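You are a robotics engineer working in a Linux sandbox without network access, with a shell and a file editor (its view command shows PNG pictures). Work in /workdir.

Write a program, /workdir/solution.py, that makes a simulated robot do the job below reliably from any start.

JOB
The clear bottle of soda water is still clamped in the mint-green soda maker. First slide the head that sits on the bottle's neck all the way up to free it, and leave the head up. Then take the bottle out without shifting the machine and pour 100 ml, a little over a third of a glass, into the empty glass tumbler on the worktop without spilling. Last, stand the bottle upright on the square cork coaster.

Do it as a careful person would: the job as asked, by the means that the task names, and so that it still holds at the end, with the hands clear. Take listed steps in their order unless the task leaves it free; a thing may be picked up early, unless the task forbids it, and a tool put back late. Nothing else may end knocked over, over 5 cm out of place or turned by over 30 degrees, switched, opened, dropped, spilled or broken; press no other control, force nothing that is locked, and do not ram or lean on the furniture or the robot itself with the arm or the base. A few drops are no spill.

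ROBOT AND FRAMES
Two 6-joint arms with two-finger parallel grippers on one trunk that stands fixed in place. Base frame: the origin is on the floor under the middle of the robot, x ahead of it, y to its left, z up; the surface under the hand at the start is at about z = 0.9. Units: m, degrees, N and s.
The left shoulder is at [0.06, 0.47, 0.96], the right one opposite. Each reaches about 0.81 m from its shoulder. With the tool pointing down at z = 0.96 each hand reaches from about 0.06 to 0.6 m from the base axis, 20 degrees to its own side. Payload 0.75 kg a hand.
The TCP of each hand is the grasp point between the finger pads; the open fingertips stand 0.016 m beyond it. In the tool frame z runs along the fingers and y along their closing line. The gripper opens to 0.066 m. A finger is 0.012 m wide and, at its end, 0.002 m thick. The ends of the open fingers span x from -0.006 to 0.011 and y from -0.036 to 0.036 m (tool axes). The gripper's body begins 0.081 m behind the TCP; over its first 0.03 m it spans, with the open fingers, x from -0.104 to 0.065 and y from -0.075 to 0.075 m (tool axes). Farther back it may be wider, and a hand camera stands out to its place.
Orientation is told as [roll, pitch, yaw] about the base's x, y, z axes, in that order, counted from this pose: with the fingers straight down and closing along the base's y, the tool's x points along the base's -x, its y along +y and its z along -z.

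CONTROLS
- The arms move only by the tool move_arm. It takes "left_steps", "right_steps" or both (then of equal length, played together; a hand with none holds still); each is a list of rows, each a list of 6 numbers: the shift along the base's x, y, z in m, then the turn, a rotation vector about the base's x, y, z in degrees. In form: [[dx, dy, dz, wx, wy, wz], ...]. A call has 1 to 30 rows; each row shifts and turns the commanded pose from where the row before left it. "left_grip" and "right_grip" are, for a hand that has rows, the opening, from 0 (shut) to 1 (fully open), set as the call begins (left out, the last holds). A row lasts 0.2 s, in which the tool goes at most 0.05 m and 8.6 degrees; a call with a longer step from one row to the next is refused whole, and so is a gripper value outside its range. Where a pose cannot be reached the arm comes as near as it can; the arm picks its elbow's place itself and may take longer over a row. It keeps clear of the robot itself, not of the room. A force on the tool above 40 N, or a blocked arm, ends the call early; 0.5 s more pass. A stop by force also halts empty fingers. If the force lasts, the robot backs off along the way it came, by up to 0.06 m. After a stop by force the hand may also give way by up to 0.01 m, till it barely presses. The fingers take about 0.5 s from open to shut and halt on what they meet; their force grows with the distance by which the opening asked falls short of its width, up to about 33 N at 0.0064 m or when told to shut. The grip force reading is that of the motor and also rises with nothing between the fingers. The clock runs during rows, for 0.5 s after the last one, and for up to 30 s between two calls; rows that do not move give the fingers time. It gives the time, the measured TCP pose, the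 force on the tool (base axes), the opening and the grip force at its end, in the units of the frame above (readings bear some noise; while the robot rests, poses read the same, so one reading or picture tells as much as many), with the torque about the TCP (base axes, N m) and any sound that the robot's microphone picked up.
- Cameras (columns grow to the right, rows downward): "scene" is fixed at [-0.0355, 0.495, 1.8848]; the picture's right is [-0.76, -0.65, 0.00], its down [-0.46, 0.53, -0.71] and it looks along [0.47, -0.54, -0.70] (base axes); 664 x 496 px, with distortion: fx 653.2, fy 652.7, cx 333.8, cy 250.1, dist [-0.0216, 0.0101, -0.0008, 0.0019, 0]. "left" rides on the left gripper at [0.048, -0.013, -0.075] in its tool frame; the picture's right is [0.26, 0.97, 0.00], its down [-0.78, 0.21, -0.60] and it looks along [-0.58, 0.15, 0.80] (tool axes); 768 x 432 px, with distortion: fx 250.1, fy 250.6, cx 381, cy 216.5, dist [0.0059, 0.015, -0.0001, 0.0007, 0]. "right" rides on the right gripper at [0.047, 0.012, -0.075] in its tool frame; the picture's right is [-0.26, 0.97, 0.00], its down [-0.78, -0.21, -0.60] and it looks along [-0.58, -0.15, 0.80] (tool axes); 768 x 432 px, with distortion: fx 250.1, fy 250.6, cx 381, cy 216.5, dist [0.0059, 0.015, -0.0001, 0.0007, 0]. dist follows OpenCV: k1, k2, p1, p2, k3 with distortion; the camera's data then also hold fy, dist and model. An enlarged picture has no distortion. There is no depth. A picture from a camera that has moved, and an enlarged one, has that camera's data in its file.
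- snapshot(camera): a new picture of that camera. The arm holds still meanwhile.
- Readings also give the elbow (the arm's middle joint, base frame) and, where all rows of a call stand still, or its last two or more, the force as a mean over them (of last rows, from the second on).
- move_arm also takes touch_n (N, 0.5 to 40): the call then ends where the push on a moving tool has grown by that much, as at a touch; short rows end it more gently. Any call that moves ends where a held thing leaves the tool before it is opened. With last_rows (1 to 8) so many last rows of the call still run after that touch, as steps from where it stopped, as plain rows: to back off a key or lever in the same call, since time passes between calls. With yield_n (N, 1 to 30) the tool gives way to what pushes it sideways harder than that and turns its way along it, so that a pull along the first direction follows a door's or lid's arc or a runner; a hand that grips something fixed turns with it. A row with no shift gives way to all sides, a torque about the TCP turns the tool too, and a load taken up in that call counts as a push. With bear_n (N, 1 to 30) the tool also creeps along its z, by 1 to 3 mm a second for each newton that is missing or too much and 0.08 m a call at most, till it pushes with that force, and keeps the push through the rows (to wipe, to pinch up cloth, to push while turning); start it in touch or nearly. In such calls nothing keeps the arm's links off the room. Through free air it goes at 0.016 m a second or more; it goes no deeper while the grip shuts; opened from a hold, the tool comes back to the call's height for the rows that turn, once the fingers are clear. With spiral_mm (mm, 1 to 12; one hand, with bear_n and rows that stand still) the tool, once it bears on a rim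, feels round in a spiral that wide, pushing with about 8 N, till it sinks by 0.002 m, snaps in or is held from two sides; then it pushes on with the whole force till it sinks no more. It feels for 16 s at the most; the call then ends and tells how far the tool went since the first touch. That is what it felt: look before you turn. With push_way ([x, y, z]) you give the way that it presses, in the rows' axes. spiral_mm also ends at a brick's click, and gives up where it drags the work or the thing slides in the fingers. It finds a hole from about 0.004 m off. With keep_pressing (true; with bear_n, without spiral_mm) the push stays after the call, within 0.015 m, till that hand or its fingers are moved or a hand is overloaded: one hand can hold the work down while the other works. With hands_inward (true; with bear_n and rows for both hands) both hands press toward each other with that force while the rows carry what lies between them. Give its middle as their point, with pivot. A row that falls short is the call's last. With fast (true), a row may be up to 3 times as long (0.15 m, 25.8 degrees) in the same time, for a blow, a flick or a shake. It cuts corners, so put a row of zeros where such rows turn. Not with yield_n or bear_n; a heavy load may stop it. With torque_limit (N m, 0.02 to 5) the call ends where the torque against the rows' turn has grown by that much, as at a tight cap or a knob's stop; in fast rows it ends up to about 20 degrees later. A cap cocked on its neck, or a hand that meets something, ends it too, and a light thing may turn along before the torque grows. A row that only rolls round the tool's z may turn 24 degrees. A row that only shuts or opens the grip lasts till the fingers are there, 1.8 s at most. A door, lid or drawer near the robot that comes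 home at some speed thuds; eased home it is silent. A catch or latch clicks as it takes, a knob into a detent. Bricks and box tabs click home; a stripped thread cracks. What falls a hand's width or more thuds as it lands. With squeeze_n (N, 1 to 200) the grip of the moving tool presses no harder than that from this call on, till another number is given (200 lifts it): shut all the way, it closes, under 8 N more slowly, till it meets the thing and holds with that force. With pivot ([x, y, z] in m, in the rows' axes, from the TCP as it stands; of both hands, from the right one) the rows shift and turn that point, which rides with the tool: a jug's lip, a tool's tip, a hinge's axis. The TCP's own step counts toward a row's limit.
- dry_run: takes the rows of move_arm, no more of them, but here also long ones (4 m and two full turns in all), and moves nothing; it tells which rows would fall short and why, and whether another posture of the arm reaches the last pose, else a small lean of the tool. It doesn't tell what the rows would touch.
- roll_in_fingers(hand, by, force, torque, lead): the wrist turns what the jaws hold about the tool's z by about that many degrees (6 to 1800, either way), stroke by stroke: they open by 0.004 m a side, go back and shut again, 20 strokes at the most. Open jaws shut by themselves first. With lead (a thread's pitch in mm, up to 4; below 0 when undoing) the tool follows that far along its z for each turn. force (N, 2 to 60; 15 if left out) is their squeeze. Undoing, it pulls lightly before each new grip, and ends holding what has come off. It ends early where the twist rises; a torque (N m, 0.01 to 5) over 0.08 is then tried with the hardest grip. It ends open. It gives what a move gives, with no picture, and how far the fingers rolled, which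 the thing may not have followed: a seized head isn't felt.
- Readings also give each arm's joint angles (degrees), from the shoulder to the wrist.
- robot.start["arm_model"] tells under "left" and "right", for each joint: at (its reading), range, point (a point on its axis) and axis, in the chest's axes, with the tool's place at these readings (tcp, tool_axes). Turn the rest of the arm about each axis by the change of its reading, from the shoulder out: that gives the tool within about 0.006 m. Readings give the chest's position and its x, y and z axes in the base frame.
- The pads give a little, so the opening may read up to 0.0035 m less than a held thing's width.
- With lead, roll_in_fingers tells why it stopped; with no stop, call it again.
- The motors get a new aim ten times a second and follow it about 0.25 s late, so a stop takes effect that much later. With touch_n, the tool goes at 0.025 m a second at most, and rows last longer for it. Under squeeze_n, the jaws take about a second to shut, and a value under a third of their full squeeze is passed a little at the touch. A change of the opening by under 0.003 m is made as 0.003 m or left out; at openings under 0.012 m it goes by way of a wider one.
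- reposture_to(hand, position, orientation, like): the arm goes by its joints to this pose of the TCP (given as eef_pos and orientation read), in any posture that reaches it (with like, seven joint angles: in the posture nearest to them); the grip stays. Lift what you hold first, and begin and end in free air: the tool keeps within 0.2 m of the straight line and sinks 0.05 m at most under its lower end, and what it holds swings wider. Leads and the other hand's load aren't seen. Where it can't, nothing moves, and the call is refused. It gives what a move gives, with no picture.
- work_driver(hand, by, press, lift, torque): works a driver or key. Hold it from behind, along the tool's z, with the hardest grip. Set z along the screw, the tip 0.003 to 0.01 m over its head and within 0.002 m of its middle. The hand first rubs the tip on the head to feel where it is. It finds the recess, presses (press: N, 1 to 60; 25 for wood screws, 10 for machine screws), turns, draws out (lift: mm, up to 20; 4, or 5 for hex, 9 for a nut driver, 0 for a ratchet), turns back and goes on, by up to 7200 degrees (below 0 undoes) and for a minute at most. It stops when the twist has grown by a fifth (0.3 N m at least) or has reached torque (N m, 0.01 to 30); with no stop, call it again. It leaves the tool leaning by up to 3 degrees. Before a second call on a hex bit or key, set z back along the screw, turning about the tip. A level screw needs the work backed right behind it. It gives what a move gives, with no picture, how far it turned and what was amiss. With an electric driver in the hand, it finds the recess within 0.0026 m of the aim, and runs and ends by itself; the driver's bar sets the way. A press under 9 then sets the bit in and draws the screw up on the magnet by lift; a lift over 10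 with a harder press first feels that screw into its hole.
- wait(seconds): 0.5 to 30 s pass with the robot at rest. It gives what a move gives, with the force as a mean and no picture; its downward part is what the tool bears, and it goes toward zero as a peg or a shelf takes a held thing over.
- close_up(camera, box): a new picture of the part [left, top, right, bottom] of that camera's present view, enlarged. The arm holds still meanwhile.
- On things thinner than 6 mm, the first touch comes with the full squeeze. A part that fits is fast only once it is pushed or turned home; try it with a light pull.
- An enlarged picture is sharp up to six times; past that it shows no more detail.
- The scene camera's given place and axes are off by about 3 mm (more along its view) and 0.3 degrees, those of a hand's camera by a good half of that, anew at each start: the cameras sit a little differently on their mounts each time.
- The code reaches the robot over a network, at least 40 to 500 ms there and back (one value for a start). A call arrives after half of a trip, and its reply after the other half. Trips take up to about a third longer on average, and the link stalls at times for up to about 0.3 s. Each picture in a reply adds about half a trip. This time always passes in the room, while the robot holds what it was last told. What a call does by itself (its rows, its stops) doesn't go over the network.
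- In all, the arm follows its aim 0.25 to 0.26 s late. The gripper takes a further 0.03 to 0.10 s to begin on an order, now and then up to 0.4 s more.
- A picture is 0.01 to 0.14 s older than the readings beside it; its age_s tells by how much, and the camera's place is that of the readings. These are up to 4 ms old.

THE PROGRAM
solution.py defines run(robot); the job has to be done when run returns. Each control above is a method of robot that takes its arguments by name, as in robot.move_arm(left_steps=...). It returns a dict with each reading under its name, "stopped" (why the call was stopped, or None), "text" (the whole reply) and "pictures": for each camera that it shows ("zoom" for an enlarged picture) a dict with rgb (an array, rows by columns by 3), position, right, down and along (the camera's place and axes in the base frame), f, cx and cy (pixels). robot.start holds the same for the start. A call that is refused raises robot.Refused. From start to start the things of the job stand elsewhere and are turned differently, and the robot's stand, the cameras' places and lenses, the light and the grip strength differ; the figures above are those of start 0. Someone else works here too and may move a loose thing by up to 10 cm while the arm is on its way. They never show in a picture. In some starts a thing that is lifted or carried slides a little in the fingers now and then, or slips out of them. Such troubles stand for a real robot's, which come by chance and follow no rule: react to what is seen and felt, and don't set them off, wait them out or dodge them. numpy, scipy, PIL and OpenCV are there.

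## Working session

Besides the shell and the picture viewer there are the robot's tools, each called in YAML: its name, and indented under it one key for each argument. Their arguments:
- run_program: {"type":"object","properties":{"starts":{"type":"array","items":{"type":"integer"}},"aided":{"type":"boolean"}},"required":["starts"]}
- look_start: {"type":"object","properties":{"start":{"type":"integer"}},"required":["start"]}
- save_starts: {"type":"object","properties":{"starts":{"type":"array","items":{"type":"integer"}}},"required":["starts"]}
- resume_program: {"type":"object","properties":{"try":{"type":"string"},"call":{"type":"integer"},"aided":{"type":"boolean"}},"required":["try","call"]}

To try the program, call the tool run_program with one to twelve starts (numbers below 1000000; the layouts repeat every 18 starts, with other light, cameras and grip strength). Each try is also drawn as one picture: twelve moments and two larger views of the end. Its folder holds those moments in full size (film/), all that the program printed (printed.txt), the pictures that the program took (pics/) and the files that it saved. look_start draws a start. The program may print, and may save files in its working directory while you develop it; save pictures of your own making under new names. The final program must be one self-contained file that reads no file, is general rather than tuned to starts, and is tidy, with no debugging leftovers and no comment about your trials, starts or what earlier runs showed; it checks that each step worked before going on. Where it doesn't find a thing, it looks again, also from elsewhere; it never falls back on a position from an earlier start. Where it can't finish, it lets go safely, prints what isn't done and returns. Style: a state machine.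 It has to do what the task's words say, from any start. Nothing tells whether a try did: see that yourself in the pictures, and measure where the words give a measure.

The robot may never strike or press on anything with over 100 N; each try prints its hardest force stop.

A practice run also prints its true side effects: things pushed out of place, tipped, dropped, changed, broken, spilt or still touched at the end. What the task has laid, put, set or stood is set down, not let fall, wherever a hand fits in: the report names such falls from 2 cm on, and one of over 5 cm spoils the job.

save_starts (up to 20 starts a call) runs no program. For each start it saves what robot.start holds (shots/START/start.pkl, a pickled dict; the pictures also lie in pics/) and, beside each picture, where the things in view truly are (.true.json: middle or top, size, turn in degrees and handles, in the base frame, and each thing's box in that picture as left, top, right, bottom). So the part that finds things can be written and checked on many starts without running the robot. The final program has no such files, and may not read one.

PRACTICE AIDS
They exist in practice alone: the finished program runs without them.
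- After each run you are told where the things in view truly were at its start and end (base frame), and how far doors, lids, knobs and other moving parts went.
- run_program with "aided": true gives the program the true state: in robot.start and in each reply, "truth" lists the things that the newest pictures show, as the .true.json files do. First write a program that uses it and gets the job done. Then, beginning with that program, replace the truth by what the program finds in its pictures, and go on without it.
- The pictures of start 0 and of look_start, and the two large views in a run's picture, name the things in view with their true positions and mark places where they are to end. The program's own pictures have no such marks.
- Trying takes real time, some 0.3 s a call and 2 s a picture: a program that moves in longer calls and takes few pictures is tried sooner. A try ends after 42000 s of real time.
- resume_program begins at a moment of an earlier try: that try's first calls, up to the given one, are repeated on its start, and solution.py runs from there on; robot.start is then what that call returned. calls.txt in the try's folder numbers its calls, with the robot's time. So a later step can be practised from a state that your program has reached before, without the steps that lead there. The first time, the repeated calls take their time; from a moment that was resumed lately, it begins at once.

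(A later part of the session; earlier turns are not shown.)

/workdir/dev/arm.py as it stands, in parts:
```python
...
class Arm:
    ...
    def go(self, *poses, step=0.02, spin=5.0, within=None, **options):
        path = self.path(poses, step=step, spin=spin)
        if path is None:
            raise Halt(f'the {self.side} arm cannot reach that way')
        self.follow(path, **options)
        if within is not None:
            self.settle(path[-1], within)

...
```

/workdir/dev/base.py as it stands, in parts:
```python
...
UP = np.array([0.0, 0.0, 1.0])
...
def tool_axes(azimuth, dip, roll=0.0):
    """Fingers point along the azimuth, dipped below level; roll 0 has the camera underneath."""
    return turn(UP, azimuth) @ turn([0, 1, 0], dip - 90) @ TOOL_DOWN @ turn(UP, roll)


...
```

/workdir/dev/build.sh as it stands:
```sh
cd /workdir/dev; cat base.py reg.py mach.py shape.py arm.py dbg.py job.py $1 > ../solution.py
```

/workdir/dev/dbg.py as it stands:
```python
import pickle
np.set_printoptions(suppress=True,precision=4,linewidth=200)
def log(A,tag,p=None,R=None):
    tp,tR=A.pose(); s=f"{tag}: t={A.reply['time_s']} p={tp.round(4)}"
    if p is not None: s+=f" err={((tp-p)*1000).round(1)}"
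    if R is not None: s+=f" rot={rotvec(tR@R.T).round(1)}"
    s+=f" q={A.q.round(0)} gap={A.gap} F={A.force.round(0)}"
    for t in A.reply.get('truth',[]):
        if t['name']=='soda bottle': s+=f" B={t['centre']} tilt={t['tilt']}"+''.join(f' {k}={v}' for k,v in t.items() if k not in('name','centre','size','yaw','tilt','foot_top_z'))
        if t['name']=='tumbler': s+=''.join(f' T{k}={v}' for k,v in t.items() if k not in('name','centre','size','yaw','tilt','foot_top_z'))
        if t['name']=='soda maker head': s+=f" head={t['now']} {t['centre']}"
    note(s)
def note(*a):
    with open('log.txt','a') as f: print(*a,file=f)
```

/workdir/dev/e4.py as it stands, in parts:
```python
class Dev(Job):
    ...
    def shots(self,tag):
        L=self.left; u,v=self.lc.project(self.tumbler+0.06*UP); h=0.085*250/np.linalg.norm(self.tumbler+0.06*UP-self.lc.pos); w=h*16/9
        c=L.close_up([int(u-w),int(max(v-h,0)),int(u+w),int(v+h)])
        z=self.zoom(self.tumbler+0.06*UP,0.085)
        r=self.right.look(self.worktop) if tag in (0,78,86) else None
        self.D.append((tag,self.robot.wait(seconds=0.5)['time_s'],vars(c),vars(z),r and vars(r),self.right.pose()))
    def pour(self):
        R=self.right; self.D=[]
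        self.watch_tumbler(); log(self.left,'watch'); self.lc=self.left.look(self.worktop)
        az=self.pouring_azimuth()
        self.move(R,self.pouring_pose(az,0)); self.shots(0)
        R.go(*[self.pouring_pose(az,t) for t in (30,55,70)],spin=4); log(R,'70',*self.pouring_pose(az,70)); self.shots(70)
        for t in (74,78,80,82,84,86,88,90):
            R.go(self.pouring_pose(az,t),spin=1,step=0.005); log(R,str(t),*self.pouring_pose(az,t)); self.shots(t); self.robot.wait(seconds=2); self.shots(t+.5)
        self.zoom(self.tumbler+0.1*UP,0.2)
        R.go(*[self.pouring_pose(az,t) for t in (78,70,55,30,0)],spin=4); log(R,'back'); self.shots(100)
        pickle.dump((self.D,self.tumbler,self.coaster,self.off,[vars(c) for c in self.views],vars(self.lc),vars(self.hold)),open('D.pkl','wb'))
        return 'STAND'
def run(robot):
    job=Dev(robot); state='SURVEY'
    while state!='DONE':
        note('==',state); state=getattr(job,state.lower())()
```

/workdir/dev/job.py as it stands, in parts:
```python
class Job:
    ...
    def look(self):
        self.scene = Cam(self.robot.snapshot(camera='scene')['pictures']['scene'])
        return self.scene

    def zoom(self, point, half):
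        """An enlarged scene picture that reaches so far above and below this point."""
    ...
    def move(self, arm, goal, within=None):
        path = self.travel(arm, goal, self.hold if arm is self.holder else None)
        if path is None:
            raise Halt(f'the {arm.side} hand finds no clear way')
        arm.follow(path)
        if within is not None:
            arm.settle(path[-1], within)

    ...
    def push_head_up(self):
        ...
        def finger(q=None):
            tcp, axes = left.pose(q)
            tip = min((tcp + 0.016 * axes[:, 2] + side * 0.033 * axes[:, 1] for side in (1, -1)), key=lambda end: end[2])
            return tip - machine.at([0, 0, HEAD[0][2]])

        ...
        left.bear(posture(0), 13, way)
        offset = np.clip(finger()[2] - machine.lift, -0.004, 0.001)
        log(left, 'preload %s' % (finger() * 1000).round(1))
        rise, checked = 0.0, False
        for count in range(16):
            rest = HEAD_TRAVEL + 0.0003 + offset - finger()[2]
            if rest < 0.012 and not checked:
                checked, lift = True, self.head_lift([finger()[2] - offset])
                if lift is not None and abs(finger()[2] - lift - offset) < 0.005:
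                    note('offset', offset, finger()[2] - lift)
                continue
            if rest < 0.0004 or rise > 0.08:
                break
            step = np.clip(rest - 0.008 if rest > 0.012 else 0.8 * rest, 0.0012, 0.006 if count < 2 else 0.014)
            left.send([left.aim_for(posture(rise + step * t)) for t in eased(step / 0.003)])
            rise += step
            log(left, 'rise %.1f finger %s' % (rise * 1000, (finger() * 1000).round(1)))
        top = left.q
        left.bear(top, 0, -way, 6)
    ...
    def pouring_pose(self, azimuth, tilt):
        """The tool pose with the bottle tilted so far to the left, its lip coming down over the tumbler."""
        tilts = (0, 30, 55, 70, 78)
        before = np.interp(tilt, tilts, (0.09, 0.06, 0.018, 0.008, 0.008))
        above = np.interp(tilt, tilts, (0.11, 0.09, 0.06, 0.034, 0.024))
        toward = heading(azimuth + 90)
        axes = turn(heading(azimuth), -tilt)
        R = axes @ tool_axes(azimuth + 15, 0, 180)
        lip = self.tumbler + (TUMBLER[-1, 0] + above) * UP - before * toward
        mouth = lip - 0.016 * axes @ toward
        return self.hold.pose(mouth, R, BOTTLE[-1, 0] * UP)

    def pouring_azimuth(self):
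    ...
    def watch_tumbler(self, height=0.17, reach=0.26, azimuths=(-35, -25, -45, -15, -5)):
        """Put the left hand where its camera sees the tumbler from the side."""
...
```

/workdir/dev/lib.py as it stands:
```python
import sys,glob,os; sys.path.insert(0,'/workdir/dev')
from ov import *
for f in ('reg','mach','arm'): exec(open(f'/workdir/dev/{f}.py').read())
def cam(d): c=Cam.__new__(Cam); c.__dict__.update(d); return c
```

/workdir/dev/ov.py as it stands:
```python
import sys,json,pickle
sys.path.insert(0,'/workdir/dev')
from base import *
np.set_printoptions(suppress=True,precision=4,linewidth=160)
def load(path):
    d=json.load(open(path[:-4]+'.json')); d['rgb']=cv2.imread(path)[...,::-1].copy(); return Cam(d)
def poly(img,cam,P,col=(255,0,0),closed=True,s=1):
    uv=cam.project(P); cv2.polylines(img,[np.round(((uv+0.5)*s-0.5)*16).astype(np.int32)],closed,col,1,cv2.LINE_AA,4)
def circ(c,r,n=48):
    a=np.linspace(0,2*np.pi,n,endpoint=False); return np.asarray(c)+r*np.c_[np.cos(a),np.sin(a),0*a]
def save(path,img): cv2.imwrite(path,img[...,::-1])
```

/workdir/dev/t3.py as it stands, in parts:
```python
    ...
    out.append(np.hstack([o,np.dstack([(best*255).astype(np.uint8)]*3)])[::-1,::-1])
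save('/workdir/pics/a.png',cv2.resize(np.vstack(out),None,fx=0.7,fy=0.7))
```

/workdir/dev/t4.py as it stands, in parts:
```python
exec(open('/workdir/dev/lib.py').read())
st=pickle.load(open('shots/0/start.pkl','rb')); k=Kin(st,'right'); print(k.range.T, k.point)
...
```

run_program:
  starts: [0]
  aided: true

```text
start 0: the program ran to its end; ended at 249 s after 166 calls; force stops 0; side effects: none; picture: runs/016_start0/film.png
truly, at the start (base frame, m): soda maker head middle [0.511, 0.15, 1.139], slid to 0.055 (shut 0.0, open 0.055); soda bottle middle [0.511, 0.165, 1.01], turned 90.0 degrees; tumbler middle [0.472, -0.082, 0.95], turned -30.0 degrees; cork coaster middle [0.47, -0.357, 0.902], turned 23.0 degrees; kitchen scale tare button middle [0.374, 0.255, 0.919], slid to -0.0 (shut 0.0, open 0.002); kitchen scale middle [0.46, 0.31, 0.909], turned -90.0 degrees; stand mixer beater middle [0.55, 0.7, 1.031], turned to 0.0 degrees (shut 0.0, open 180.0); mixer bowl middle [0.55, 0.682, 1.016], turned -90.0 degrees; stand mixer head middle [0.631, 0.7, 1.186], turned to -0.0 degrees (shut 0.0, open 50.0); slow cooker heat dial middle [0.543, -0.2, 0.952], turned to 210.0 degrees (shut 210.0, open 0.0); sandwich press plate middle [0.643, -0.65, 0.993], turned to -0.0 degrees (shut 0.0, open 100.0); sandwich press switch middle [0.529, -0.76, 0.928], turned to -7.0 degrees (shut -7.0, open 7.0)
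truly, at the end (base frame, m): soda maker head middle [0.509, 0.152, 1.194], slid to 0.0 (shut 0.0, open 0.055); soda bottle middle [0.531, -0.349, 0.998], turned 21.0 degrees; tumbler middle [0.472, -0.082, 0.95], turned -30.0 degrees; cork coaster middle [0.47, -0.357, 0.902], turned 23.0 degrees; soda maker middle [0.51, 0.117, 1.065], turned -179.0 degrees; kitchen scale tare button middle [0.375, 0.255, 0.919], slid to -0.0 (shut 0.0, open 0.002); slow cooker heat dial middle [0.543, -0.2, 0.952], turned to 210.0 degrees (shut 210.0, open 0.0); soda gas button middle [0.511, 0.052, 1.234], slid to -0.0 (shut 0.0, open 0.003); slow cooker lid middle [0.673, -0.2, 1.105], turned -90.0 degrees; napkin drawer middle [0.498, 0.09, 0.749], slid to 0.0 (shut 0.0, open 0.35); kitchen scale middle [0.46, 0.311, 0.909], turned -89.0 degrees; slow cooker middle [0.673, -0.2, 0.99], turned -90.0 degrees; sandwich press plate middle [0.643, -0.65, 0.993], turned to -0.0 degrees (shut 0.0, open 100.0)
truly, parts that move: soda maker head slides from 0 (shut) to 55 (open) mm: 55 at the start, -0 to 55 on the way, 0 at the end; kitchen scale tare button slides from 0 (shut) to 2 (open) mm: -0 at the start, -0 to -0 on the way, -0 at the end; stand mixer beater turns from 0 (shut) to 180 (open) degrees: 0 at the start, 0 to 0 on the way, 0 at the end; stand mixer head turns from 0 (shut) to 50 (open) degrees: -0 at the start, -0 to -0 on the way, -0 at the end; slow cooker heat dial turns from 210 (shut) to 0 (open) degrees: 210 at the start, 210 to 210 on the way, 210 at the end; sandwich press plate turns from 0 (shut) to 100 (open) degrees: -0 at the start, -0 to -0 on the way, -0 at the end; sandwich press switch turns from -7 (shut) to 7 (open) degrees: -7 at the start,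 -7 to -7 on the way, -7 at the end; soda gas button slides from 0 (shut) to 3 (open) mm: -0 at the start, -0 to -0 on the way, -0 at the end
```

```bash
cd /workdir; cut -c1-250 runs/016_start0/log.txt | sed 's/head=/h=/' | sed -n '1,200p' | cut -c1-215; ls runs/016_start0/pics | wc -l
```

```text
== SURVEY
machine [ 0.5118  0.1622 -0.0598  0.    ] [-1.2696 -0.4636  0.0291  4.1376 -0.7299 -0.963 ] [ 0.2651  0.2175  0.0069 -1.7022  1.9844 -1.8936] 3 2
things [ 0.4728 -0.0848  0.9   ] [ 0.4708 -0.3598  0.9   ] [0.5118 0.1622 1.01  ] None [ 0.0008 -0.0028  0.    ]
== RAISE_HEAD
Rabove: t=40.1 p=[0.4683 0.0042 1.2607] err=[ 1.7 -0.5  0.5] rot=[ 0.6  0.4 -0.4] q=[ 49.  17.  54.   2.  34. 168.] gap=0.0 F=[-15. -18. -15.] h=0.055 [0.511, 0.15, 1.139] B=[0.511, 0.165, 1.01] tilt=0
Ron: t=42.4 p=[0.4734 0.0109 1.2426] err=[ 0.9 -0.7  2.1] rot=[ 0.  -0.5 -0.1] q=[ 49.  19.  54.   1.  34. 168.] gap=0.0 F=[-11. -15. -12.] h=0.055 [0.511, 0.15, 1.139] B=[0.511, 0.165, 1.01] tilt=0
Rpress: t=45.1 p=[0.4734 0.0137 1.2384] err=[ 0.9  2.1 -2. ] rot=[ 0.1 -0.2  0.4] q=[ 49.  19.  54.   2.  34. 167.] gap=0.0 F=[-6. -7.  3.] h=0.055 [0.511, 0.15, 1.139] B=[0.511, 0.165, 1.01] tilt=0
preload [  5.6 -60.8  -0. ]: t=56.7 p=[0.5007 0.1053 1.1543] q=[  54.   13.   96. -116.   46. -150.] gap=0.066 F=[ 10. -13.  -9.] h=0.0528 [0.511, 0.15, 1.141] B=[0.511, 0.165, 1.01] tilt=0
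rise 6.0 finger [  5.5 -60.6   6.4]: t=58.5 p=[0.4998 0.1057 1.1603] q=[  54.   13.   96. -118.   47. -149.] gap=0.066 F=[  6.  -7. -12.] h=0.0471 [0.511, 0.15, 1.146] B=[0.511, 0.165, 1.01] tilt=0
rise 12.0 finger [  6.  -60.3  11.9]: t=60.4 p=[0.4995 0.1061 1.1654] q=[  54.   13.   96. -120.   48. -148.] gap=0.066 F=[  8. -10.  -9.] h=0.0413 [0.511, 0.15, 1.152] B=[0.511, 0.165, 1.01] tilt=0
rise 26.0 finger [  6.1 -60.4  27.7]: t=62.6 p=[0.4976 0.1065 1.1798] q=[  54.   13.   96. -124.   50. -145.] gap=0.066 F=[  9. -14. -10.] h=0.0262 [0.511, 0.15, 1.167] B=[0.511, 0.165, 1.011] tilt=0
rise 40.0 finger [  5.3 -60.1  39.3]: t=64.8 p=[0.495  0.1068 1.19  ] q=[  54.   13.   96. -128.   52. -142.] gap=0.066 F=[  6. -11. -10.] h=0.0135 [0.511, 0.15, 1.18] B=[0.511, 0.165, 1.011] tilt=0
rise 48.0 finger [  4.6 -59.7  47. ]: t=66.7 p=[0.4933 0.1076 1.197 ] q=[  54.   13.   96. -130.   53. -141.] gap=0.066 F=[  4.  -4. -12.] h=0.0064 [0.511, 0.15, 1.187] B=[0.511, 0.165, 1.01] tilt=0
head_lift [0.5105 0.163  0.2825 0.0492] [ 1 70 43]
offset -4.641261942794905e-05 -0.0021295157060055303
rise 54.6 finger [  4.  -58.4  54.1]: t=68.8 p=[0.4919 0.1091 1.2033] q=[  54.   13.   96. -132.   54. -140.] gap=0.066 F=[ 10. -12. -10.] h=-0.0 [0.51, 0.151, 1.194] B=[0.51, 0.165, 1.011] tilt=0
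rise 55.8 finger [  3.8 -58.6  53.5]: t=69.7 p=[0.4918 0.109  1.2028] q=[  54.   13.   96. -132.   54. -140.] gap=0.066 F=[  7. -11. -10.] h=-0.0 [0.51, 0.151, 1.194] B=[0.51, 0.165, 1.011] tilt=0
rise 57.1 finger [  3.6 -58.9  53.2]: t=70.5 p=[0.4915 0.1087 1.2024] q=[  54.   13.   96. -132.   54. -140.] gap=0.066 F=[  7. -10. -12.] h=-0.0 [0.51, 0.151, 1.194] B=[0.51, 0.165, 1.011] tilt=0
rise 58.8 finger [  3.7 -58.4  53.7]: t=71.3 p=[0.4915 0.1093 1.2028] q=[  54.   13.   96. -132.   54. -140.] gap=0.066 F=[  5.  -7. -13.] h=-0.0 [0.51, 0.151, 1.194] B=[0.51, 0.166, 1.011] tilt=0
rise 60.0 finger [  3.6 -58.1  53.4]: t=72.2 p=[0.4914 0.1094 1.2025] q=[  54.   13.   96. -132.   54. -140.] gap=0.066 F=[  6.  -7. -13.] h=-0.0 [0.51, 0.151, 1.194] B=[0.51, 0.166, 1.011] tilt=0
rise 61.5 finger [  3.2 -58.7  53.8]: t=73.1 p=[0.491  0.1091 1.2028] q=[  54.   13.   96. -132.   54. -139.] gap=0.066 F=[  5.  -8. -13.] h=-0.0 [0.51, 0.151, 1.194] B=[0.51, 0.166, 1.011] tilt=0
rise 62.7 finger [  3.2 -57.9  54. ]: t=73.9 p=[0.4908 0.1099 1.2029] q=[  54.   13.   96. -132.   55. -139.] gap=0.066 F=[  2.  -2. -14.] h=-0.0 [0.509, 0.151, 1.194] B=[0.509, 0.166, 1.011] tilt=0
rise 63.9 finger [  3.2 -57.6  54.2]: t=74.8 p=[0.4908 0.1101 1.2031] q=[  54.   13.   96. -132.   55. -139.] gap=0.066 F=[  1.  -1. -16.] h=-0.0 [0.509, 0.151, 1.194] B=[0.509, 0.166, 1.011] tilt=0
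rise 65.1 finger [  2.7 -58.5  53.7]: t=75.6 p=[0.4903 0.1092 1.2026] q=[  54.   13.   96. -133.   55. -139.] gap=0.066 F=[ -2.   5. -19.] h=-0.0 [0.509, 0.151, 1.194] B=[0.509, 0.166, 1.011] tilt=0
rise 66.4 finger [  3.3 -57.7  54.2]: t=76.4 p=[0.4908 0.11   1.203 ] q=[  54.   13.   96. -133.   55. -139.] gap=0.066 F=[ -1.   0. -16.] h=-0.0 [0.509, 0.151, 1.194] B=[0.509, 0.166, 1.011] tilt=0
unloaded [  3.5 -57.1  53.7]: t=78.3 p=[0.491  0.1104 1.2026] q=[  54.   13.   96. -132.   55. -139.] gap=0.066 F=[-4.  6. -4.] h=-0.0 [0.509, 0.152, 1.194] B=[0.509, 0.167, 1.011] tilt=0
down [  3.3 -56.4  46.6]: t=79.3 p=[0.4909 0.1114 1.1956] q=[  54.   13.   97. -133.   56. -137.] gap=0.066 F=[ 3. -2.  7.] h=0.0 [0.509, 0.152, 1.194] B=[0.509, 0.167, 1.01] tilt=0
back: t=81.7 p=[0.4056 0.1263 1.1701] q=[  64.    5.  114. -130.   68. -136.] gap=0.066 F=[  9. -15.  -1.] h=0.0 [0.509, 0.152, 1.194] B=[0.509, 0.167, 1.01] tilt=0
Rback: t=88.4 p=[ 0.4185 -0.0517  1.2927] q=[ 49.   3.  66.   3.  38. 167.] gap=0.0 F=[12. 16. 12.] h=0.0 [0.509, 0.152, 1.194] B=[0.509, 0.167, 1.01] tilt=0
head_lift [0.5089 0.1647 0.8772 0.0551] [ 1 83 41]
== TAKE_OUT
rest: t=96.6 p=[ 0.3298 -0.3292  1.1909] q=[ 57. -36. 117. 129. -69.  66.] gap=0.0658 F=[8. 8. 8.] h=0.0 [0.509, 0.152, 1.194] B=[0.509, 0.167, 1.01] tilt=0
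machine [0.5095 0.164  0.9148 0.055 ] [103 140  43]
at neck: t=108.1 p=[0.5118 0.1637 1.0912] err=[ 2.3 -0.3 -0.3] rot=[0.7 0.  0.2] q=[  46.   10.  111. -134.   43.  -41.] gap=0.066 F=[ -2.   0. -10.] h=0.0 [0.509, 0.152, 1.194] B=[0.509, 0.167, 1.01] tilt=0
shut: t=110.1 p=[0.5118 0.1638 1.0927] err=[ 2.4 -0.1  1.2] rot=[ 0.5 -0.1  0.3] q=[  46.   10.  111. -134.   43.  -41.] gap=0.031 F=[-0. -1. -4.] h=0.0 [0.509, 0.152, 1.194] B=[0.509, 0.167, 1.011] tilt=0
lift: t=112.4 p=[0.5126 0.1632 1.114 ] err=[ 0.8 -0.6  1.3] rot=[-0.1 -0.2 -0.1] q=[  46.    8.  109. -132.   41.  -44.] gap=0.031 F=[ -2.   1. -14.] h=0.0 [0.509, 0.152, 1.194] B=[0.511, 0.166, 1.033] tilt=1
out: t=115.8 p=[0.3801 0.1976 1.1117] q=[  62.  -11.  132. -120.   54.  -50.] gap=0.031 F=[ 10. -14.  -4.] h=0.0 [0.509, 0.152, 1.194] B=[0.377, 0.2, 1.031] tilt=0
== PARK
things [ 0.4728 -0.0848  0.9   ] [ 0.4708 -0.3598  0.9   ] [0.3778 0.1972 1.031 ] None [ 0.0008 -0.0028  0.    ]
park [0.3667 0.0217 0.9   ] [ 0.4728 -0.0848  0.9   ] [ 0.4708 -0.3598  0.9   ]
touch: t=122.8 p=[0.3696 0.0221 1.0772] err=[ 0.1 -0.5  0.5] rot=[-0.2  0.2  0.3] q=[  72.   15.  108. -122.   54.  -48.] gap=0.031 F=[ 2. -3.  4.] h=0.0 [0.509, 0.152, 1.194] B=[0.367, 0.024, 0.997] tilt=1
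rest: t=124.3 p=[0.37   0.023  1.0746] err=[ 0.5  0.4 -2.1] rot=[-0.  -0.   0.3] q=[  72.   15.  108. -122.   54.  -47.] gap=0.031 F=[ 1. -2.  4.] h=0.0 [0.509, 0.152, 1.194] B=[0.367, 0.025, 0.995] tilt=1
open: t=126.1 p=[0.37   0.023  1.0746] q=[  72.   15.  108. -122.   54.  -47.] gap=0.066 F=[ 1. -2.  4.] h=0.0 [0.509, 0.152, 1.194] B=[0.368, 0.024, 0.994] tilt=0
off: t=128.3 p=[0.3533 0.0329 1.1341] q=[  74.    7.  106. -114.   52.  -59.] gap=0.066 F=[  0.   1. -10.] h=0.0 [0.509, 0.152, 1.194] B=[0.368, 0.024, 0.994] tilt=0
== PICK_UP
things [ 0.4728 -0.0848  0.9   ] [ 0.4708 -0.3598  0.9   ] [0.3688 0.0212 0.994 ] [0.3674 0.022  0.9   ] [ 0.0008 -0.0028  0.    ]
at neck: t=143.3 p=[0.3701 0.0237 1.075 ] err=[ 2.8  1.7 -0.5] rot=[0.5 0.4 0.2] q=[ 72.  20. 100.  64. -53. 132.] gap=0.0658 F=[1. 4. 4.] h=0.0 [0.509, 0.152, 1.194] B=[0.368, 0.024, 0.994] tilt=0
shut: t=145.3 p=[0.37   0.0235 1.0749] err=[ 2.7  1.5 -0.6] rot=[0.6 0.4 0.2] q=[ 72.  20. 100.  64. -53. 132.] gap=0.0323 F=[2. 5. 6.] h=0.0 [0.509, 0.152, 1.194] B=[0.367, 0.024, 0.995] tilt=0
lift: t=147.2 p=[0.3717 0.0211 1.0932] q=[ 71.  18.  98.  66. -52. 128.] gap=0.0323 F=[ -1.   0. -14.] h=0.0 [0.509, 0.152, 1.194] B=[0.369, 0.022, 1.013] tilt=1
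== POUR
watch -35 [  77.4263   12.9269  117.3371 -120.7746   46.9831  -43.511 ]
watch: t=151.4 p=[0.3084 0.0205 1.014 ] q=[  77.   12.  117. -120.   48.  -44.] gap=0.0645 F=[-4. 23.  5.] h=0.0 [0.509, 0.152, 1.194] B=[0.374, 0.018, 1.014] tilt=2
az -10 [np.float64(0.038), np.float64(0.039), np.float64(0.043), np.float64(0.044), np.float64(0.046), np.float64(0.047), np.float64(0.048), np.float64(0.047), np.float64(0.044), np.float64(0.041), np.float64(0.036)
70: t=164.2 p=[ 0.4701 -0.1114  1.0446] err=[-1.  0.  1.] rot=[ 1.1  0.6 -0.1] q=[ 60.  20.  95.  95. -64.  44.] gap=0.03 F=[ -8. -17.  -5.] h=0.0 [0.509, 0.152, 1.194] B=[0.473, -0.184, 1.007] tilt=63
74: t=168.2 p=[ 0.4702 -0.1102  1.0387] err=[-1.   0.5 -1.2] rot=[0.7 0.5 0. ] q=[ 60.  21.  94.  96. -64.  40.] gap=0.03 F=[ -9. -14.  -4.] h=0.0 [0.509, 0.152, 1.194] B=[0.474, -0.186, 1.008] tilt=67
78: t=176.2 p=[ 0.4717 -0.1104  1.0348] err=[ 0.4 -0.5 -1.3] rot=[0.1 0.5 0. ] q=[ 60.  22.  93.  96. -65.  36.] gap=0.03 F=[ -8. -17.  -4.] h=0.0 [0.509, 0.152, 1.194] B=[0.475, -0.188, 1.01] tilt=71
80: t=184.7 p=[ 0.4719 -0.11    1.0354] err=[ 0.5 -0.5 -1.3] rot=[0.  0.3 0. ] q=[ 60.  22.  92.  97. -66.  33.] gap=0.03 F=[ -8. -17.  -4.] h=0.0 [0.509, 0.152, 1.194] B=[0.475, -0.188, 1.014] tilt=73
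82: t=192.3 p=[ 0.4715 -0.1104  1.0365] err=[ 0.  -1.4 -0.8] rot=[ 0.1  0.2 -0. ] q=[ 60.  22.  92.  97. -67.  31.] gap=0.03 F=[ -8. -16.  -4.] h=0.0 [0.509, 0.152, 1.194] B=[0.475, -0.189, 1.017] tilt=75
84: t=199.9 p=[ 0.4726 -0.1085  1.0379] err=[1.  0.1 0.1] rot=[ 0.1  0.  -0. ] q=[ 61.  23.  91.  98. -67.  28.] gap=0.03 F=[ -8. -16.  -4.] h=0.0 [0.509, 0.152, 1.194] B=[0.476, -0.188, 1.021] tilt=77
86: t=207.3 p=[ 0.471  -0.108   1.0374] err=[-0.7  0.1 -1. ] rot=[-0.1 -0.1  0. ] q=[ 61.  23.  91.  98. -68.  26.] gap=0.03 F=[ -8. -17.  -5.] h=0.0 [0.509, 0.152, 1.194] B=[0.474, -0.188, 1.024] tilt=79
88: t=215.1 p=[ 0.4712 -0.1079  1.0387] err=[-0.6 -0.3 -0.2] rot=[0.1 0.2 0.1] q=[ 61.  24.  90.  98. -68.  23.] gap=0.03 F=[ -9. -16.  -5.] h=0.0 [0.509, 0.152, 1.194] B=[0.474, -0.188, 1.027] tilt=81
90: t=222.5 p=[ 0.4705 -0.1075  1.0408] err=[-1.3 -0.4  1.4] rot=[ 0.1 -0.   0.1] q=[ 61.  24.  89.  99. -69.  21.] gap=0.03 F=[ -9. -18.  -4.] h=0.0 [0.509, 0.152, 1.194] B=[0.474, -0.189, 1.032] tilt=83
back: t=234.2 p=[ 0.4578 -0.1903  1.0956] q=[ 54.   3. 120.  66. -59. 132.] gap=0.03 F=[10. 15. -6.] h=0.0 [0.509, 0.152, 1.194] B=[0.475, -0.183, 1.013] tilt=16
== STAND
things [ 0.4728 -0.0848  0.9   ] [ 0.4708 -0.3598  0.9   ] [ 0.4758 -0.1858  1.013 ] [0.3674 0.022  0.9   ] [ 0.0008 -0.0028  0.    ]
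touch: t=241.0 p=[ 0.4742 -0.3609  1.0871] err=[ 0.1 -2.5  7.1] rot=[-0.8 -1.5 -0.6] q=[ 37.  -5. 133.  65. -64. 136.] gap=0.03 F=[ 2.  1. 13.] h=0.0 [0.509, 0.152, 1.194] B=[0.487, -0.359, 1.004] tilt=12
rest: t=242.5 p=[ 0.4738 -0.3611  1.087 ] err=[-0.3 -2.7  7.1] rot=[-0.9 -1.8 -0.8] q=[ 37.  -5. 133.  64. -65. 137.] gap=0.03 F=[-1.  0. 14.] h=0.0 [0.509, 0.152, 1.194] B=[0.487, -0.359, 1.004] tilt=12
open: t=244.3 p=[ 0.4743 -0.3605  1.0777] q=[ 37.  -4. 133.  65. -64. 137.] gap=0.066 F=[0. 2. 7.] h=0.0 [0.509, 0.152, 1.194] B=[0.531, -0.349, 0.998] tilt=8
off: t=246.5 p=[ 0.4561 -0.3546  1.1445] q=[ 40. -14. 129.  74. -62. 121.] gap=0.066 F=[  1.   0. -10.] h=0.0 [0.509, 0.152, 1.194] B=[0.531, -0.349, 0.998] tilt=8
136
```

View /workdir/runs/016_start0/film.png

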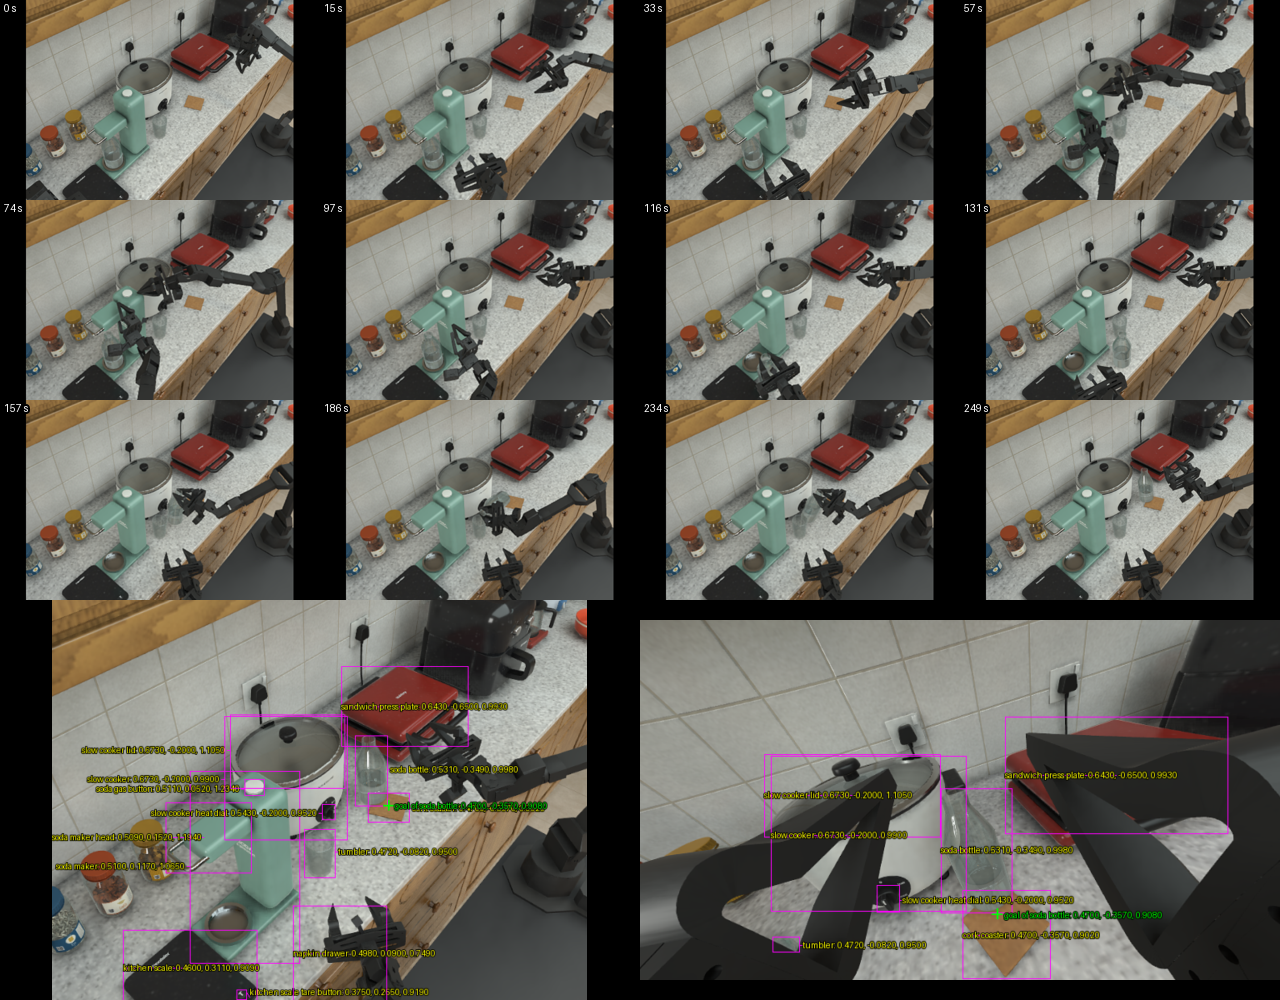

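```bash
cd /workdir && cat > dev/v1.py <<'E'
exec(open('/workdir/dev/lib.py').read())
D,T,C,off,views,lc,hold=pickle.load(open(sys.argv[1]+'/D.pkl','rb'))
print([(d[0],d[1]) for d in D])
sel=[int(a) for a in sys.argv[2].split(',')]
ims=[]
for i in sel:
    im=D[i][2]['rgb']; w=im.shape[1]; im=im[:,w//2-200:w//2+200].copy(); cv2.putText(im,str(D[i][0]),(5,20),0,0.7,(255,255,0),2); ims.append(im)
n=4
save('/workdir/pics/a.png',np.vstack([np.hstack(ims[i:i+n]) for i in range(0,len(ims),n)]))
E
python3 dev/v1.py runs/016_start0 0,5,9,11,13,15,17,18
```

```text
[(0, 159.4), (70, 165.7), (74, 169.8), (74.5, 173.9), (78, 178.7), (78.5, 182.8), (80, 186.2), (80.5, 190.3), (82, 193.8), (82.5, 197.9), (84, 201.4), (84.5, 205.5), (86, 209.9), (86.5, 214.0), (88, 216.6), (88.5, 220.7), (90, 224.0), (90.5, 228.2), (100, 235.7)]
```

View /workdir/pics/a.png

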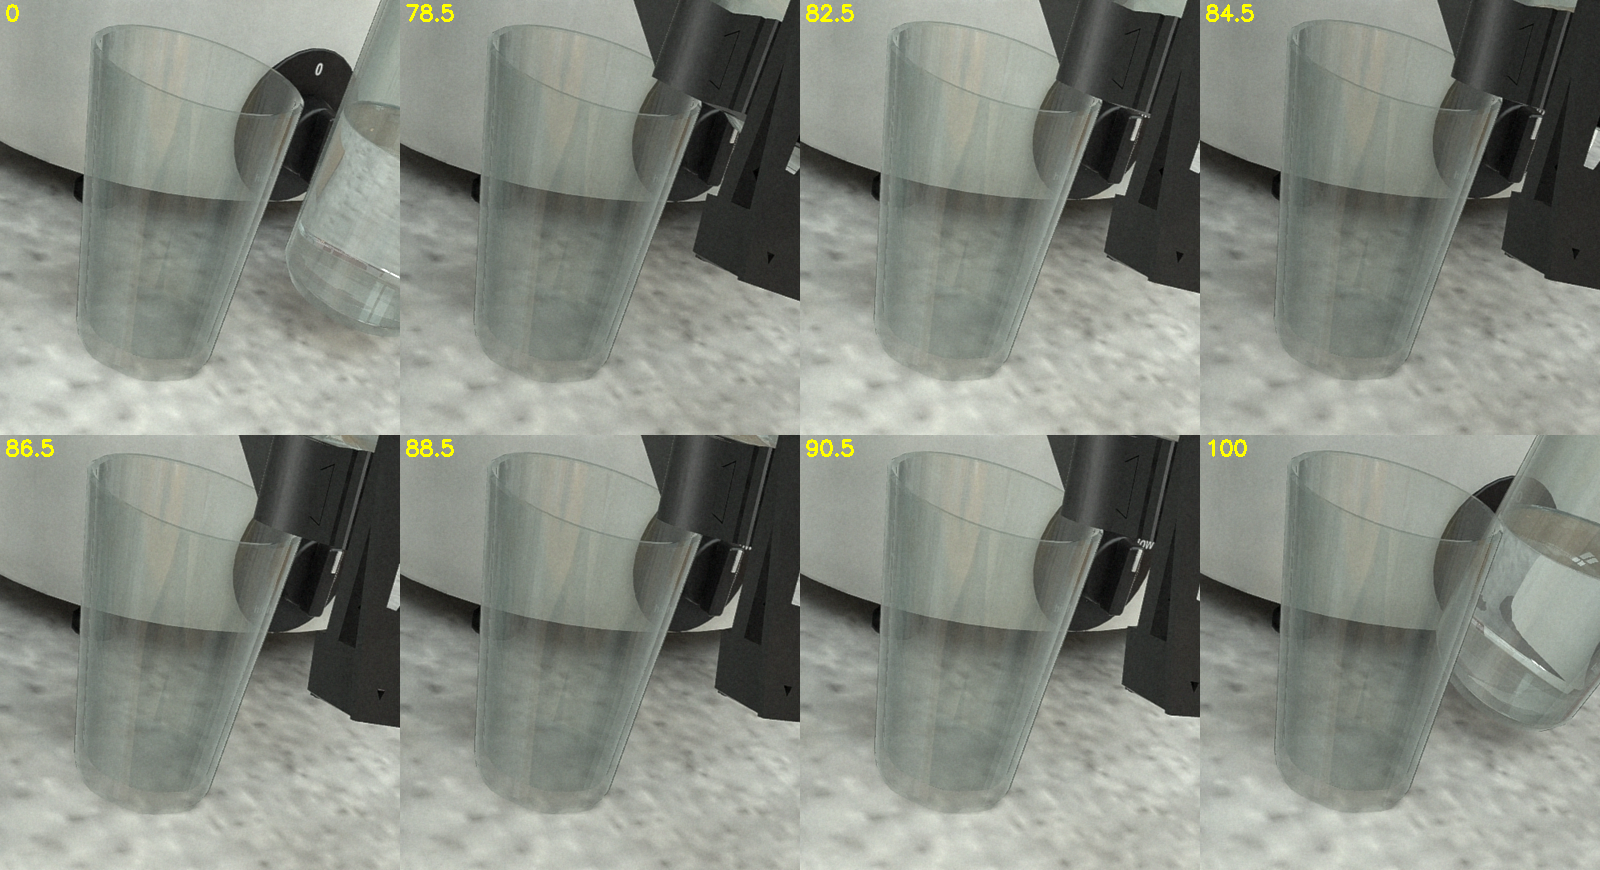

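```bash
cd /workdir && head -5 runs/016_start0/calls.txt | cut -c1-200; python3 - <<'E'
s=open('/workdir/dev/job.py').read()
s=s.replace("R = axes @ tool_axes(azimuth + 15, 0, 180)","R = axes @ tool_axes(azimuth, 0, 180)")
s=s.replace('''            if lift is not None and abs(finger()[2] - lift - offset) < 0.005:
                    note('offset', offset, finger()[2] - lift)''','''            if lift is not None and abs(finger()[2] - lift - offset) < 0.005:
                    note('offset', offset, finger()[2] - lift)
                    offset = finger()[2] - lift''')
open('/workdir/dev/job.py','w').write(s)
E
cat >> dev/dbg.py <<'E'
class Counted:
    def __init__(self,robot,n=0): self._r=robot; self.n=n; self.start=robot.start; self.Refused=robot.Refused
    def __getattr__(self,k):
        f=getattr(self._r,k)
        def g(**kw):
            self.n+=1; return f(**kw)
        return g
def keep(job,state):
    r=job.robot; job.robot=job.left.robot=job.right.robot=None
    def plain(o):
        if isinstance(o,(Job,Arm,Kin,Cam,Worktop,Machine,Hold)): return ('obj',type(o).__name__,{k:plain(v) for k,v in vars(o).items()})
        if isinstance(o,list): return [plain(v) for v in o]
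        if isinstance(o,tuple): return tuple(plain(v) for v in o)
        return o
    holder=job.holder; job.holder=holder and holder.side
    pickle.dump((r.n,state,plain(job)),open(f'state_{state}.pkl','wb')); job.holder=holder
    job.robot=job.left.robot=job.right.robot=r; note('==',state,'call',r.n)
def restore(path,robot):
    n,state,d=pickle.load(open(path,'rb'))
    def build(o):
        if isinstance(o,tuple) and len(o)==3 and isinstance(o[0],str) and o[0]=='obj':
            c=globals()[o[1]]; x=c.__new__(c); x.__dict__.update({k:build(v) for k,v in o[2].items()}); return x
        if isinstance(o,list): return [build(v) for v in o]
        if isinstance(o,tuple): return tuple(build(v) for v in o)
        return o
    job=build(d); job.robot=job.left.robot=job.right.robot=robot and Counted(robot,n); job.holder=job.holder and getattr(job,job.holder)
    return job,state
E
python3 - <<'E'
s=open('/workdir/dev/e4.py').read()
a=s.index('    def pour(self):')
s=s[:a]+'''    def pour(self):
        R=self.right; self.D=[]
        az=self.pouring_azimuth()
        self.move(R,self.pouring_pose(az,0))
        self.watch_tumbler(); log(self.left,'watch'); self.lc=self.left.look(self.worktop)
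        self.shots(0)
        R.go(*[self.pouring_pose(az,t) for t in (30,55,70)],spin=4); log(R,'70',*self.pouring_pose(az,70)); self.shots(70)
        for t in (82,85,87,89,91,93,95):
            R.go(self.pouring_pose(az,t),spin=1,step=0.005); log(R,str(t),*self.pouring_pose(az,t)); self.shots(t); self.robot.wait(seconds=2); self.shots(t+.5)
        R.go(*[self.pouring_pose(az,t) for t in (78,70,55,30,0)],spin=4); log(R,'back'); self.shots(100)
        pickle.dump((self.D,self.tumbler,self.coaster,self.off,[vars(c) for c in self.views],vars(self.lc),vars(self.hold)),open('D.pkl','wb'))
        return 'STAND'
RESUME=None
def run(robot):
    job,state=restore(RESUME,robot) if RESUME else (Dev(Counted(robot)),'SURVEY')
    while state!='DONE':
        keep(job,state); state=getattr(job,state.lower())()
'''
s=s.replace("if tag in (0,78,86) else None","if tag in (0,85,91) else None").replace("        z=self.zoom(self.tumbler+0.06*UP,0.085)\n","        z=c\n")
open('/workdir/dev/e4.py','w').write(s)
E
sh dev/build.sh e4.py
```

```text
1 6.6 s move_arm
2 8.5 s move_arm
3 8.6 s snapshot
4 15.1 s move_arm
5 15.2 s close_up
```

run_program:
  starts: [0]
  aided: true

```text
start 0: the program crashed; ended at 110 s after 53 calls; force stops 0; side effects: none; picture: runs/017_start0/film.png
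truly, at the start (base frame, m): soda maker head middle [0.511, 0.15, 1.139], slid to 0.055 (shut 0.0, open 0.055); soda bottle middle [0.511, 0.165, 1.01], turned 90.0 degrees; tumbler middle [0.472, -0.082, 0.95], turned -30.0 degrees; cork coaster middle [0.47, -0.357, 0.902], turned 23.0 degrees; kitchen scale tare button middle [0.374, 0.255, 0.919], slid to -0.0 (shut 0.0, open 0.002); kitchen scale middle [0.46, 0.31, 0.909], turned -90.0 degrees; stand mixer beater middle [0.55, 0.7, 1.031], turned to 0.0 degrees (shut 0.0, open 180.0); mixer bowl middle [0.55, 0.682, 1.016], turned -90.0 degrees; stand mixer head middle [0.631, 0.7, 1.186], turned to -0.0 degrees (shut 0.0, open 50.0); slow cooker heat dial middle [0.543, -0.2, 0.952], turned to 210.0 degrees (shut 210.0, open 0.0); sandwich press plate middle [0.643, -0.65, 0.993], turned to -0.0 degrees (shut 0.0, open 100.0); sandwich press switch middle [0.529, -0.76, 0.928], turned to -7.0 degrees (shut -7.0, open 7.0)
truly, at the end (base frame, m): soda maker head middle [0.513, 0.15, 1.194], slid to 0.0001 (shut 0.0, open 0.055); soda bottle middle [0.513, 0.162, 1.01], turned 91.0 degrees; tumbler middle [0.472, -0.082, 0.95], turned -30.0 degrees; cork coaster middle [0.47, -0.357, 0.902], turned 23.0 degrees; soda maker middle [0.512, 0.115, 1.065], turned 179.0 degrees; soda gas button middle [0.512, 0.05, 1.234], slid to -0.0 (shut 0.0, open 0.003); kitchen scale tare button middle [0.374, 0.255, 0.919], slid to -0.0 (shut 0.0, open 0.002); kitchen scale middle [0.46, 0.31, 0.909], turned -90.0 degrees; lid middle [0.75, 0.17, 1.034], turned -90.0 degrees; lid middle [0.75, 0.29, 1.034], turned -90.0 degrees; flakes jar middle [0.75, 0.17, 0.969], turned -90.0 degrees; slow cooker heat dial middle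 [0.543, -0.2, 0.952], turned to 210.0 degrees (shut 210.0, open 0.0); lentils jar middle [0.75, 0.29, 0.969], turned -90.0 degrees; slow cooker lid middle [0.673, -0.2, 1.105], turned -90.0 degrees; napkin drawer middle [0.498, 0.09, 0.749], slid to 0.0 (shut 0.0, open 0.35); lid middle [0.75, 0.41, 1.034], turned -90.0 degrees
truly, parts that move: soda maker head slides from 0 (shut) to 55 (open) mm: 55 at the start, -0 to 55 on the way, 0.1 at the end; kitchen scale tare button slides from 0 (shut) to 2 (open) mm: -0 at the start, -0 to -0 on the way, -0 at the end; stand mixer beater turns from 0 (shut) to 180 (open) degrees: 0 at the start, 0 to 0 on the way, 0 at the end; stand mixer head turns from 0 (shut) to 50 (open) degrees: -0 at the start, -0 to -0 on the way, -0 at the end; slow cooker heat dial turns from 210 (shut) to 0 (open) degrees: 210 at the start, 210 to 210 on the way, 210 at the end; sandwich press plate turns from 0 (shut) to 100 (open) degrees: -0 at the start, -0 to -0 on the way, -0 at the end; sandwich press switch turns from -7 (shut) to 7 (open) degrees: -7 at the start, -7 to -7 on the way, -7 at the end; soda gas button slides from 0 (shut) to 3 (open) mm: -0 at the start, -0 to -0 on the way, -0 at the end
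Traceback (most recent call last):
  File "solution.py", line 966, in run
    keep(job,state); state=getattr(job,state.lower())()
                           ~~~~~~~~~~~~~~~~~~~~~~~~~~^^
  File "solution.py", line 858, in take_out
    left.go((p - 0.135 * ahead, R), step=0.0125)
    ~~~~~~~^^^^^^^^^^^^^^^^^^^^^^^^^^^^^^^^^^^^^
  File "solution.py", line 543, in go
    self.follow(path, **options)
    ~~~~~~~~~~~^^^^^^^^^^^^^^^^^
  File "solution.py", line 512, in follow
    self.send(aims, **options)
    ~~~~~~~~~^^^^^^^^^^^^^^^^^
  File "solution.py", line 502, in send
    raise Halt(f"the {self.side} arm was stopped: {reply['stopped']}")
<run_path>.Halt: the left arm was stopped: stopped in row 7 (left hand): the held thing left the tool; the commanded pose is now the measured one
```

```bash
cd /workdir; sed -n '/== PICK_UP/,$p' runs/017_start0/log.txt | sed 's/head=.*B=/B=/' | grep -v '^az' | cut -c1-200; grep -c rise runs/017_start0/log.txt;  python3 dev/v1.py runs/017_start0 1,3,5,7,9,11,13,16
```

```text
7Traceback (most recent call last):
  File "/workdir/dev/v1.py", line 2, in <module>
    D,T,C,off,views,lc,hold=pickle.load(open(sys.argv[1]+'/D.pkl','rb'))
                                        ~~~~^^^^^^^^^^^^^^^^^^^^^^^^^^^
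FileNotFoundError: [Errno 2] No such file or directory: 'runs/017_start0/D.pkl'
```

```bash
cd /workdir && sed -n '/preload/,$p' runs/017_start0/log.txt | sed 's/head=/h=/' | cut -c1-215; tail -8 runs/017_start0/calls.txt; ls runs/017_start0/film runs/017_start0/pics | tail -32 | tr '\n' ' '
```

```text
preload [  5.2 -57.2  -0.6]: t=56.1 p=[0.5003 0.1084 1.1538] q=[  54.   13.   96. -116.   46. -151.] gap=0.066 F=[ -1.   3. -15.] h=0.0533 [0.511, 0.15, 1.14] B=[0.511, 0.165, 1.01] tilt=0
rise 6.0 finger [  5.5 -57.8   5.5]: t=57.9 p=[0.4999 0.1081 1.1595] q=[  54.   12.   96. -118.   46. -150.] gap=0.066 F=[ -2.   2. -16.] h=0.048 [0.512, 0.15, 1.146] B=[0.512, 0.165, 1.01] tilt=0
rise 12.0 finger [  5.8 -57.5  14.4]: t=59.8 p=[0.499  0.1087 1.1677] q=[  54.   12.   96. -120.   48. -148.] gap=0.066 F=[  0.   1. -12.] h=0.0387 [0.512, 0.15, 1.155] B=[0.512, 0.165, 1.01] tilt=0
rise 26.0 finger [  5.9 -57.9  27.8]: t=62.0 p=[0.4975 0.1087 1.18  ] q=[  54.   12.   96. -124.   49. -146.] gap=0.066 F=[ -2.   2. -15.] h=0.0262 [0.513, 0.15, 1.167] B=[0.513, 0.164, 1.01] tilt=0
rise 40.0 finger [  5.5 -58.1  42.9]: t=64.3 p=[0.4952 0.1091 1.1936] q=[  54.   12.   96. -128.   51. -143.] gap=0.066 F=[  6.  -2. -12.] h=0.0107 [0.513, 0.15, 1.183] B=[0.513, 0.165, 1.011] tilt=0
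head_lift [ 0.5124  0.1626 -0.3939  0.0448] [ 1 69 43]
offset -0.0005965958526150672 -0.0019008696428361171
rise 48.4 finger [  5.4 -57.5  51.3]: t=66.4 p=[0.4939 0.1097 1.2011] q=[  54.   12.   96. -130.   53. -141.] gap=0.066 F=[  7.  -5. -11.] h=0.002 [0.512, 0.15, 1.192] B=[0.513, 0.165, 1.011] tilt=0
rise 50.1 finger [  5.1 -57.8  53. ]: t=67.2 p=[0.4935 0.1095 1.2026] q=[  54.   12.   96. -130.   53. -141.] gap=0.066 F=[  7.  -5. -11.] h=0.0001 [0.512, 0.15, 1.194] B=[0.513, 0.165, 1.011] tilt=0
rise 51.3 finger [  5.  -58.   53.2]: t=68.0 p=[0.4934 0.1094 1.2028] q=[  54.   12.   96. -131.   53. -141.] gap=0.066 F=[  5.  -4. -12.] h=-0.0 [0.512, 0.15, 1.194] B=[0.513, 0.165, 1.011] tilt=0
unloaded [  5.  -57.1  53.5]: t=69.9 p=[0.4934 0.1102 1.2031] q=[  54.   12.   96. -130.   53. -141.] gap=0.066 F=[ 3. -1. -2.] h=0.0 [0.513, 0.15, 1.194] B=[0.513, 0.165, 1.01] tilt=0
down [  4.8 -57.4  45.5]: t=71.0 p=[0.4932 0.11   1.1952] q=[  54.   13.   96. -131.   54. -140.] gap=0.066 F=[ 3. -2.  7.] h=0.0 [0.513, 0.15, 1.194] B=[0.513, 0.165, 1.01] tilt=0
back: t=73.4 p=[0.4088 0.1276 1.1728] q=[  64.    4.  113. -128.   65. -138.] gap=0.066 F=[ 10. -14.  -0.] h=0.0 [0.513, 0.15, 1.194] B=[0.513, 0.165, 1.01] tilt=0
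Rback: t=80.1 p=[ 0.4188 -0.0517  1.293 ] q=[ 49.   3.  66.   1.  38. 168.] gap=0.0 F=[13. 16. 12.] h=0.0 [0.513, 0.15, 1.194] B=[0.513, 0.165, 1.01] tilt=0
head_lift [ 0.5127  0.1624 -0.6854  0.0551] [ 2 82 41]
== TAKE_OUT call 39
rest: t=88.3 p=[ 0.331  -0.3306  1.1908] q=[ 56. -36. 117. 129. -68.  65.] gap=0.0658 F=[8. 7. 8.] h=0.0 [0.513, 0.15, 1.194] B=[0.513, 0.165, 1.01] tilt=0
machine [ 0.5132  0.1617 -0.637   0.055 ] [108 137  43]
at neck: t=103.3 p=[0.5154 0.1613 1.092 ] err=[ 2.2 -0.4  0.5] rot=[ 0.1 -0.2  0.1] q=[  46.   11.  110. -135.   43.  -40.] gap=0.066 F=[-10.  10.  -1.] h=0.0 [0.513, 0.15, 1.194] B=[0.513, 0.165, 1.01] tilt=0
shut: t=105.3 p=[0.5158 0.1608 1.0923] err=[ 2.6 -0.9  0.8] rot=[ 0.2 -0.   0.1] q=[  46.   11.  110. -135.   43.  -40.] gap=0.0307 F=[-8.  8.  0.] h=0.0001 [0.513, 0.15, 1.194] B=[0.513, 0.163, 1.011] tilt=0
lift: t=107.5 p=[0.5145 0.1589 1.1139] err=[-1.2 -1.9  1.7] rot=[-0.4  0.   0.2] q=[  47.    9.  108. -131.   41.  -45.] gap=0.0285 F=[-1.  0. -8.] h=0.0001 [0.513, 0.15, 1.194] B=[0.512, 0.162, 1.012] tilt=0
46 99.2 s move_arm
47 100.2 s move_arm
48 101.2 s move_arm
49 102.2 s move_arm
50 103.3 s move_arm
51 105.3 s move_arm
52 107.5 s move_arm
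53 110.1 s move_arm
000_scene.json 000_scene.png 004_scene.json 004_scene.png 007_zoom.json 007_zoom.png 008_zoom.json 008_zoom.png 009_left.json 009_left.png 010_right.json 010_right.png 013_left.json 013_left.png 016_left.json 016_left.png 018_right.json 018_right.png 019_scene.json 019_scene.png 021_right.json 021_right.png 037_zoom.json 037_zoom.png 050_zoom.json 050_zoom.png 054_right.json 054_right.png 057_left.json 057_left.png 058_zoom.json 058_zoom.png 
```

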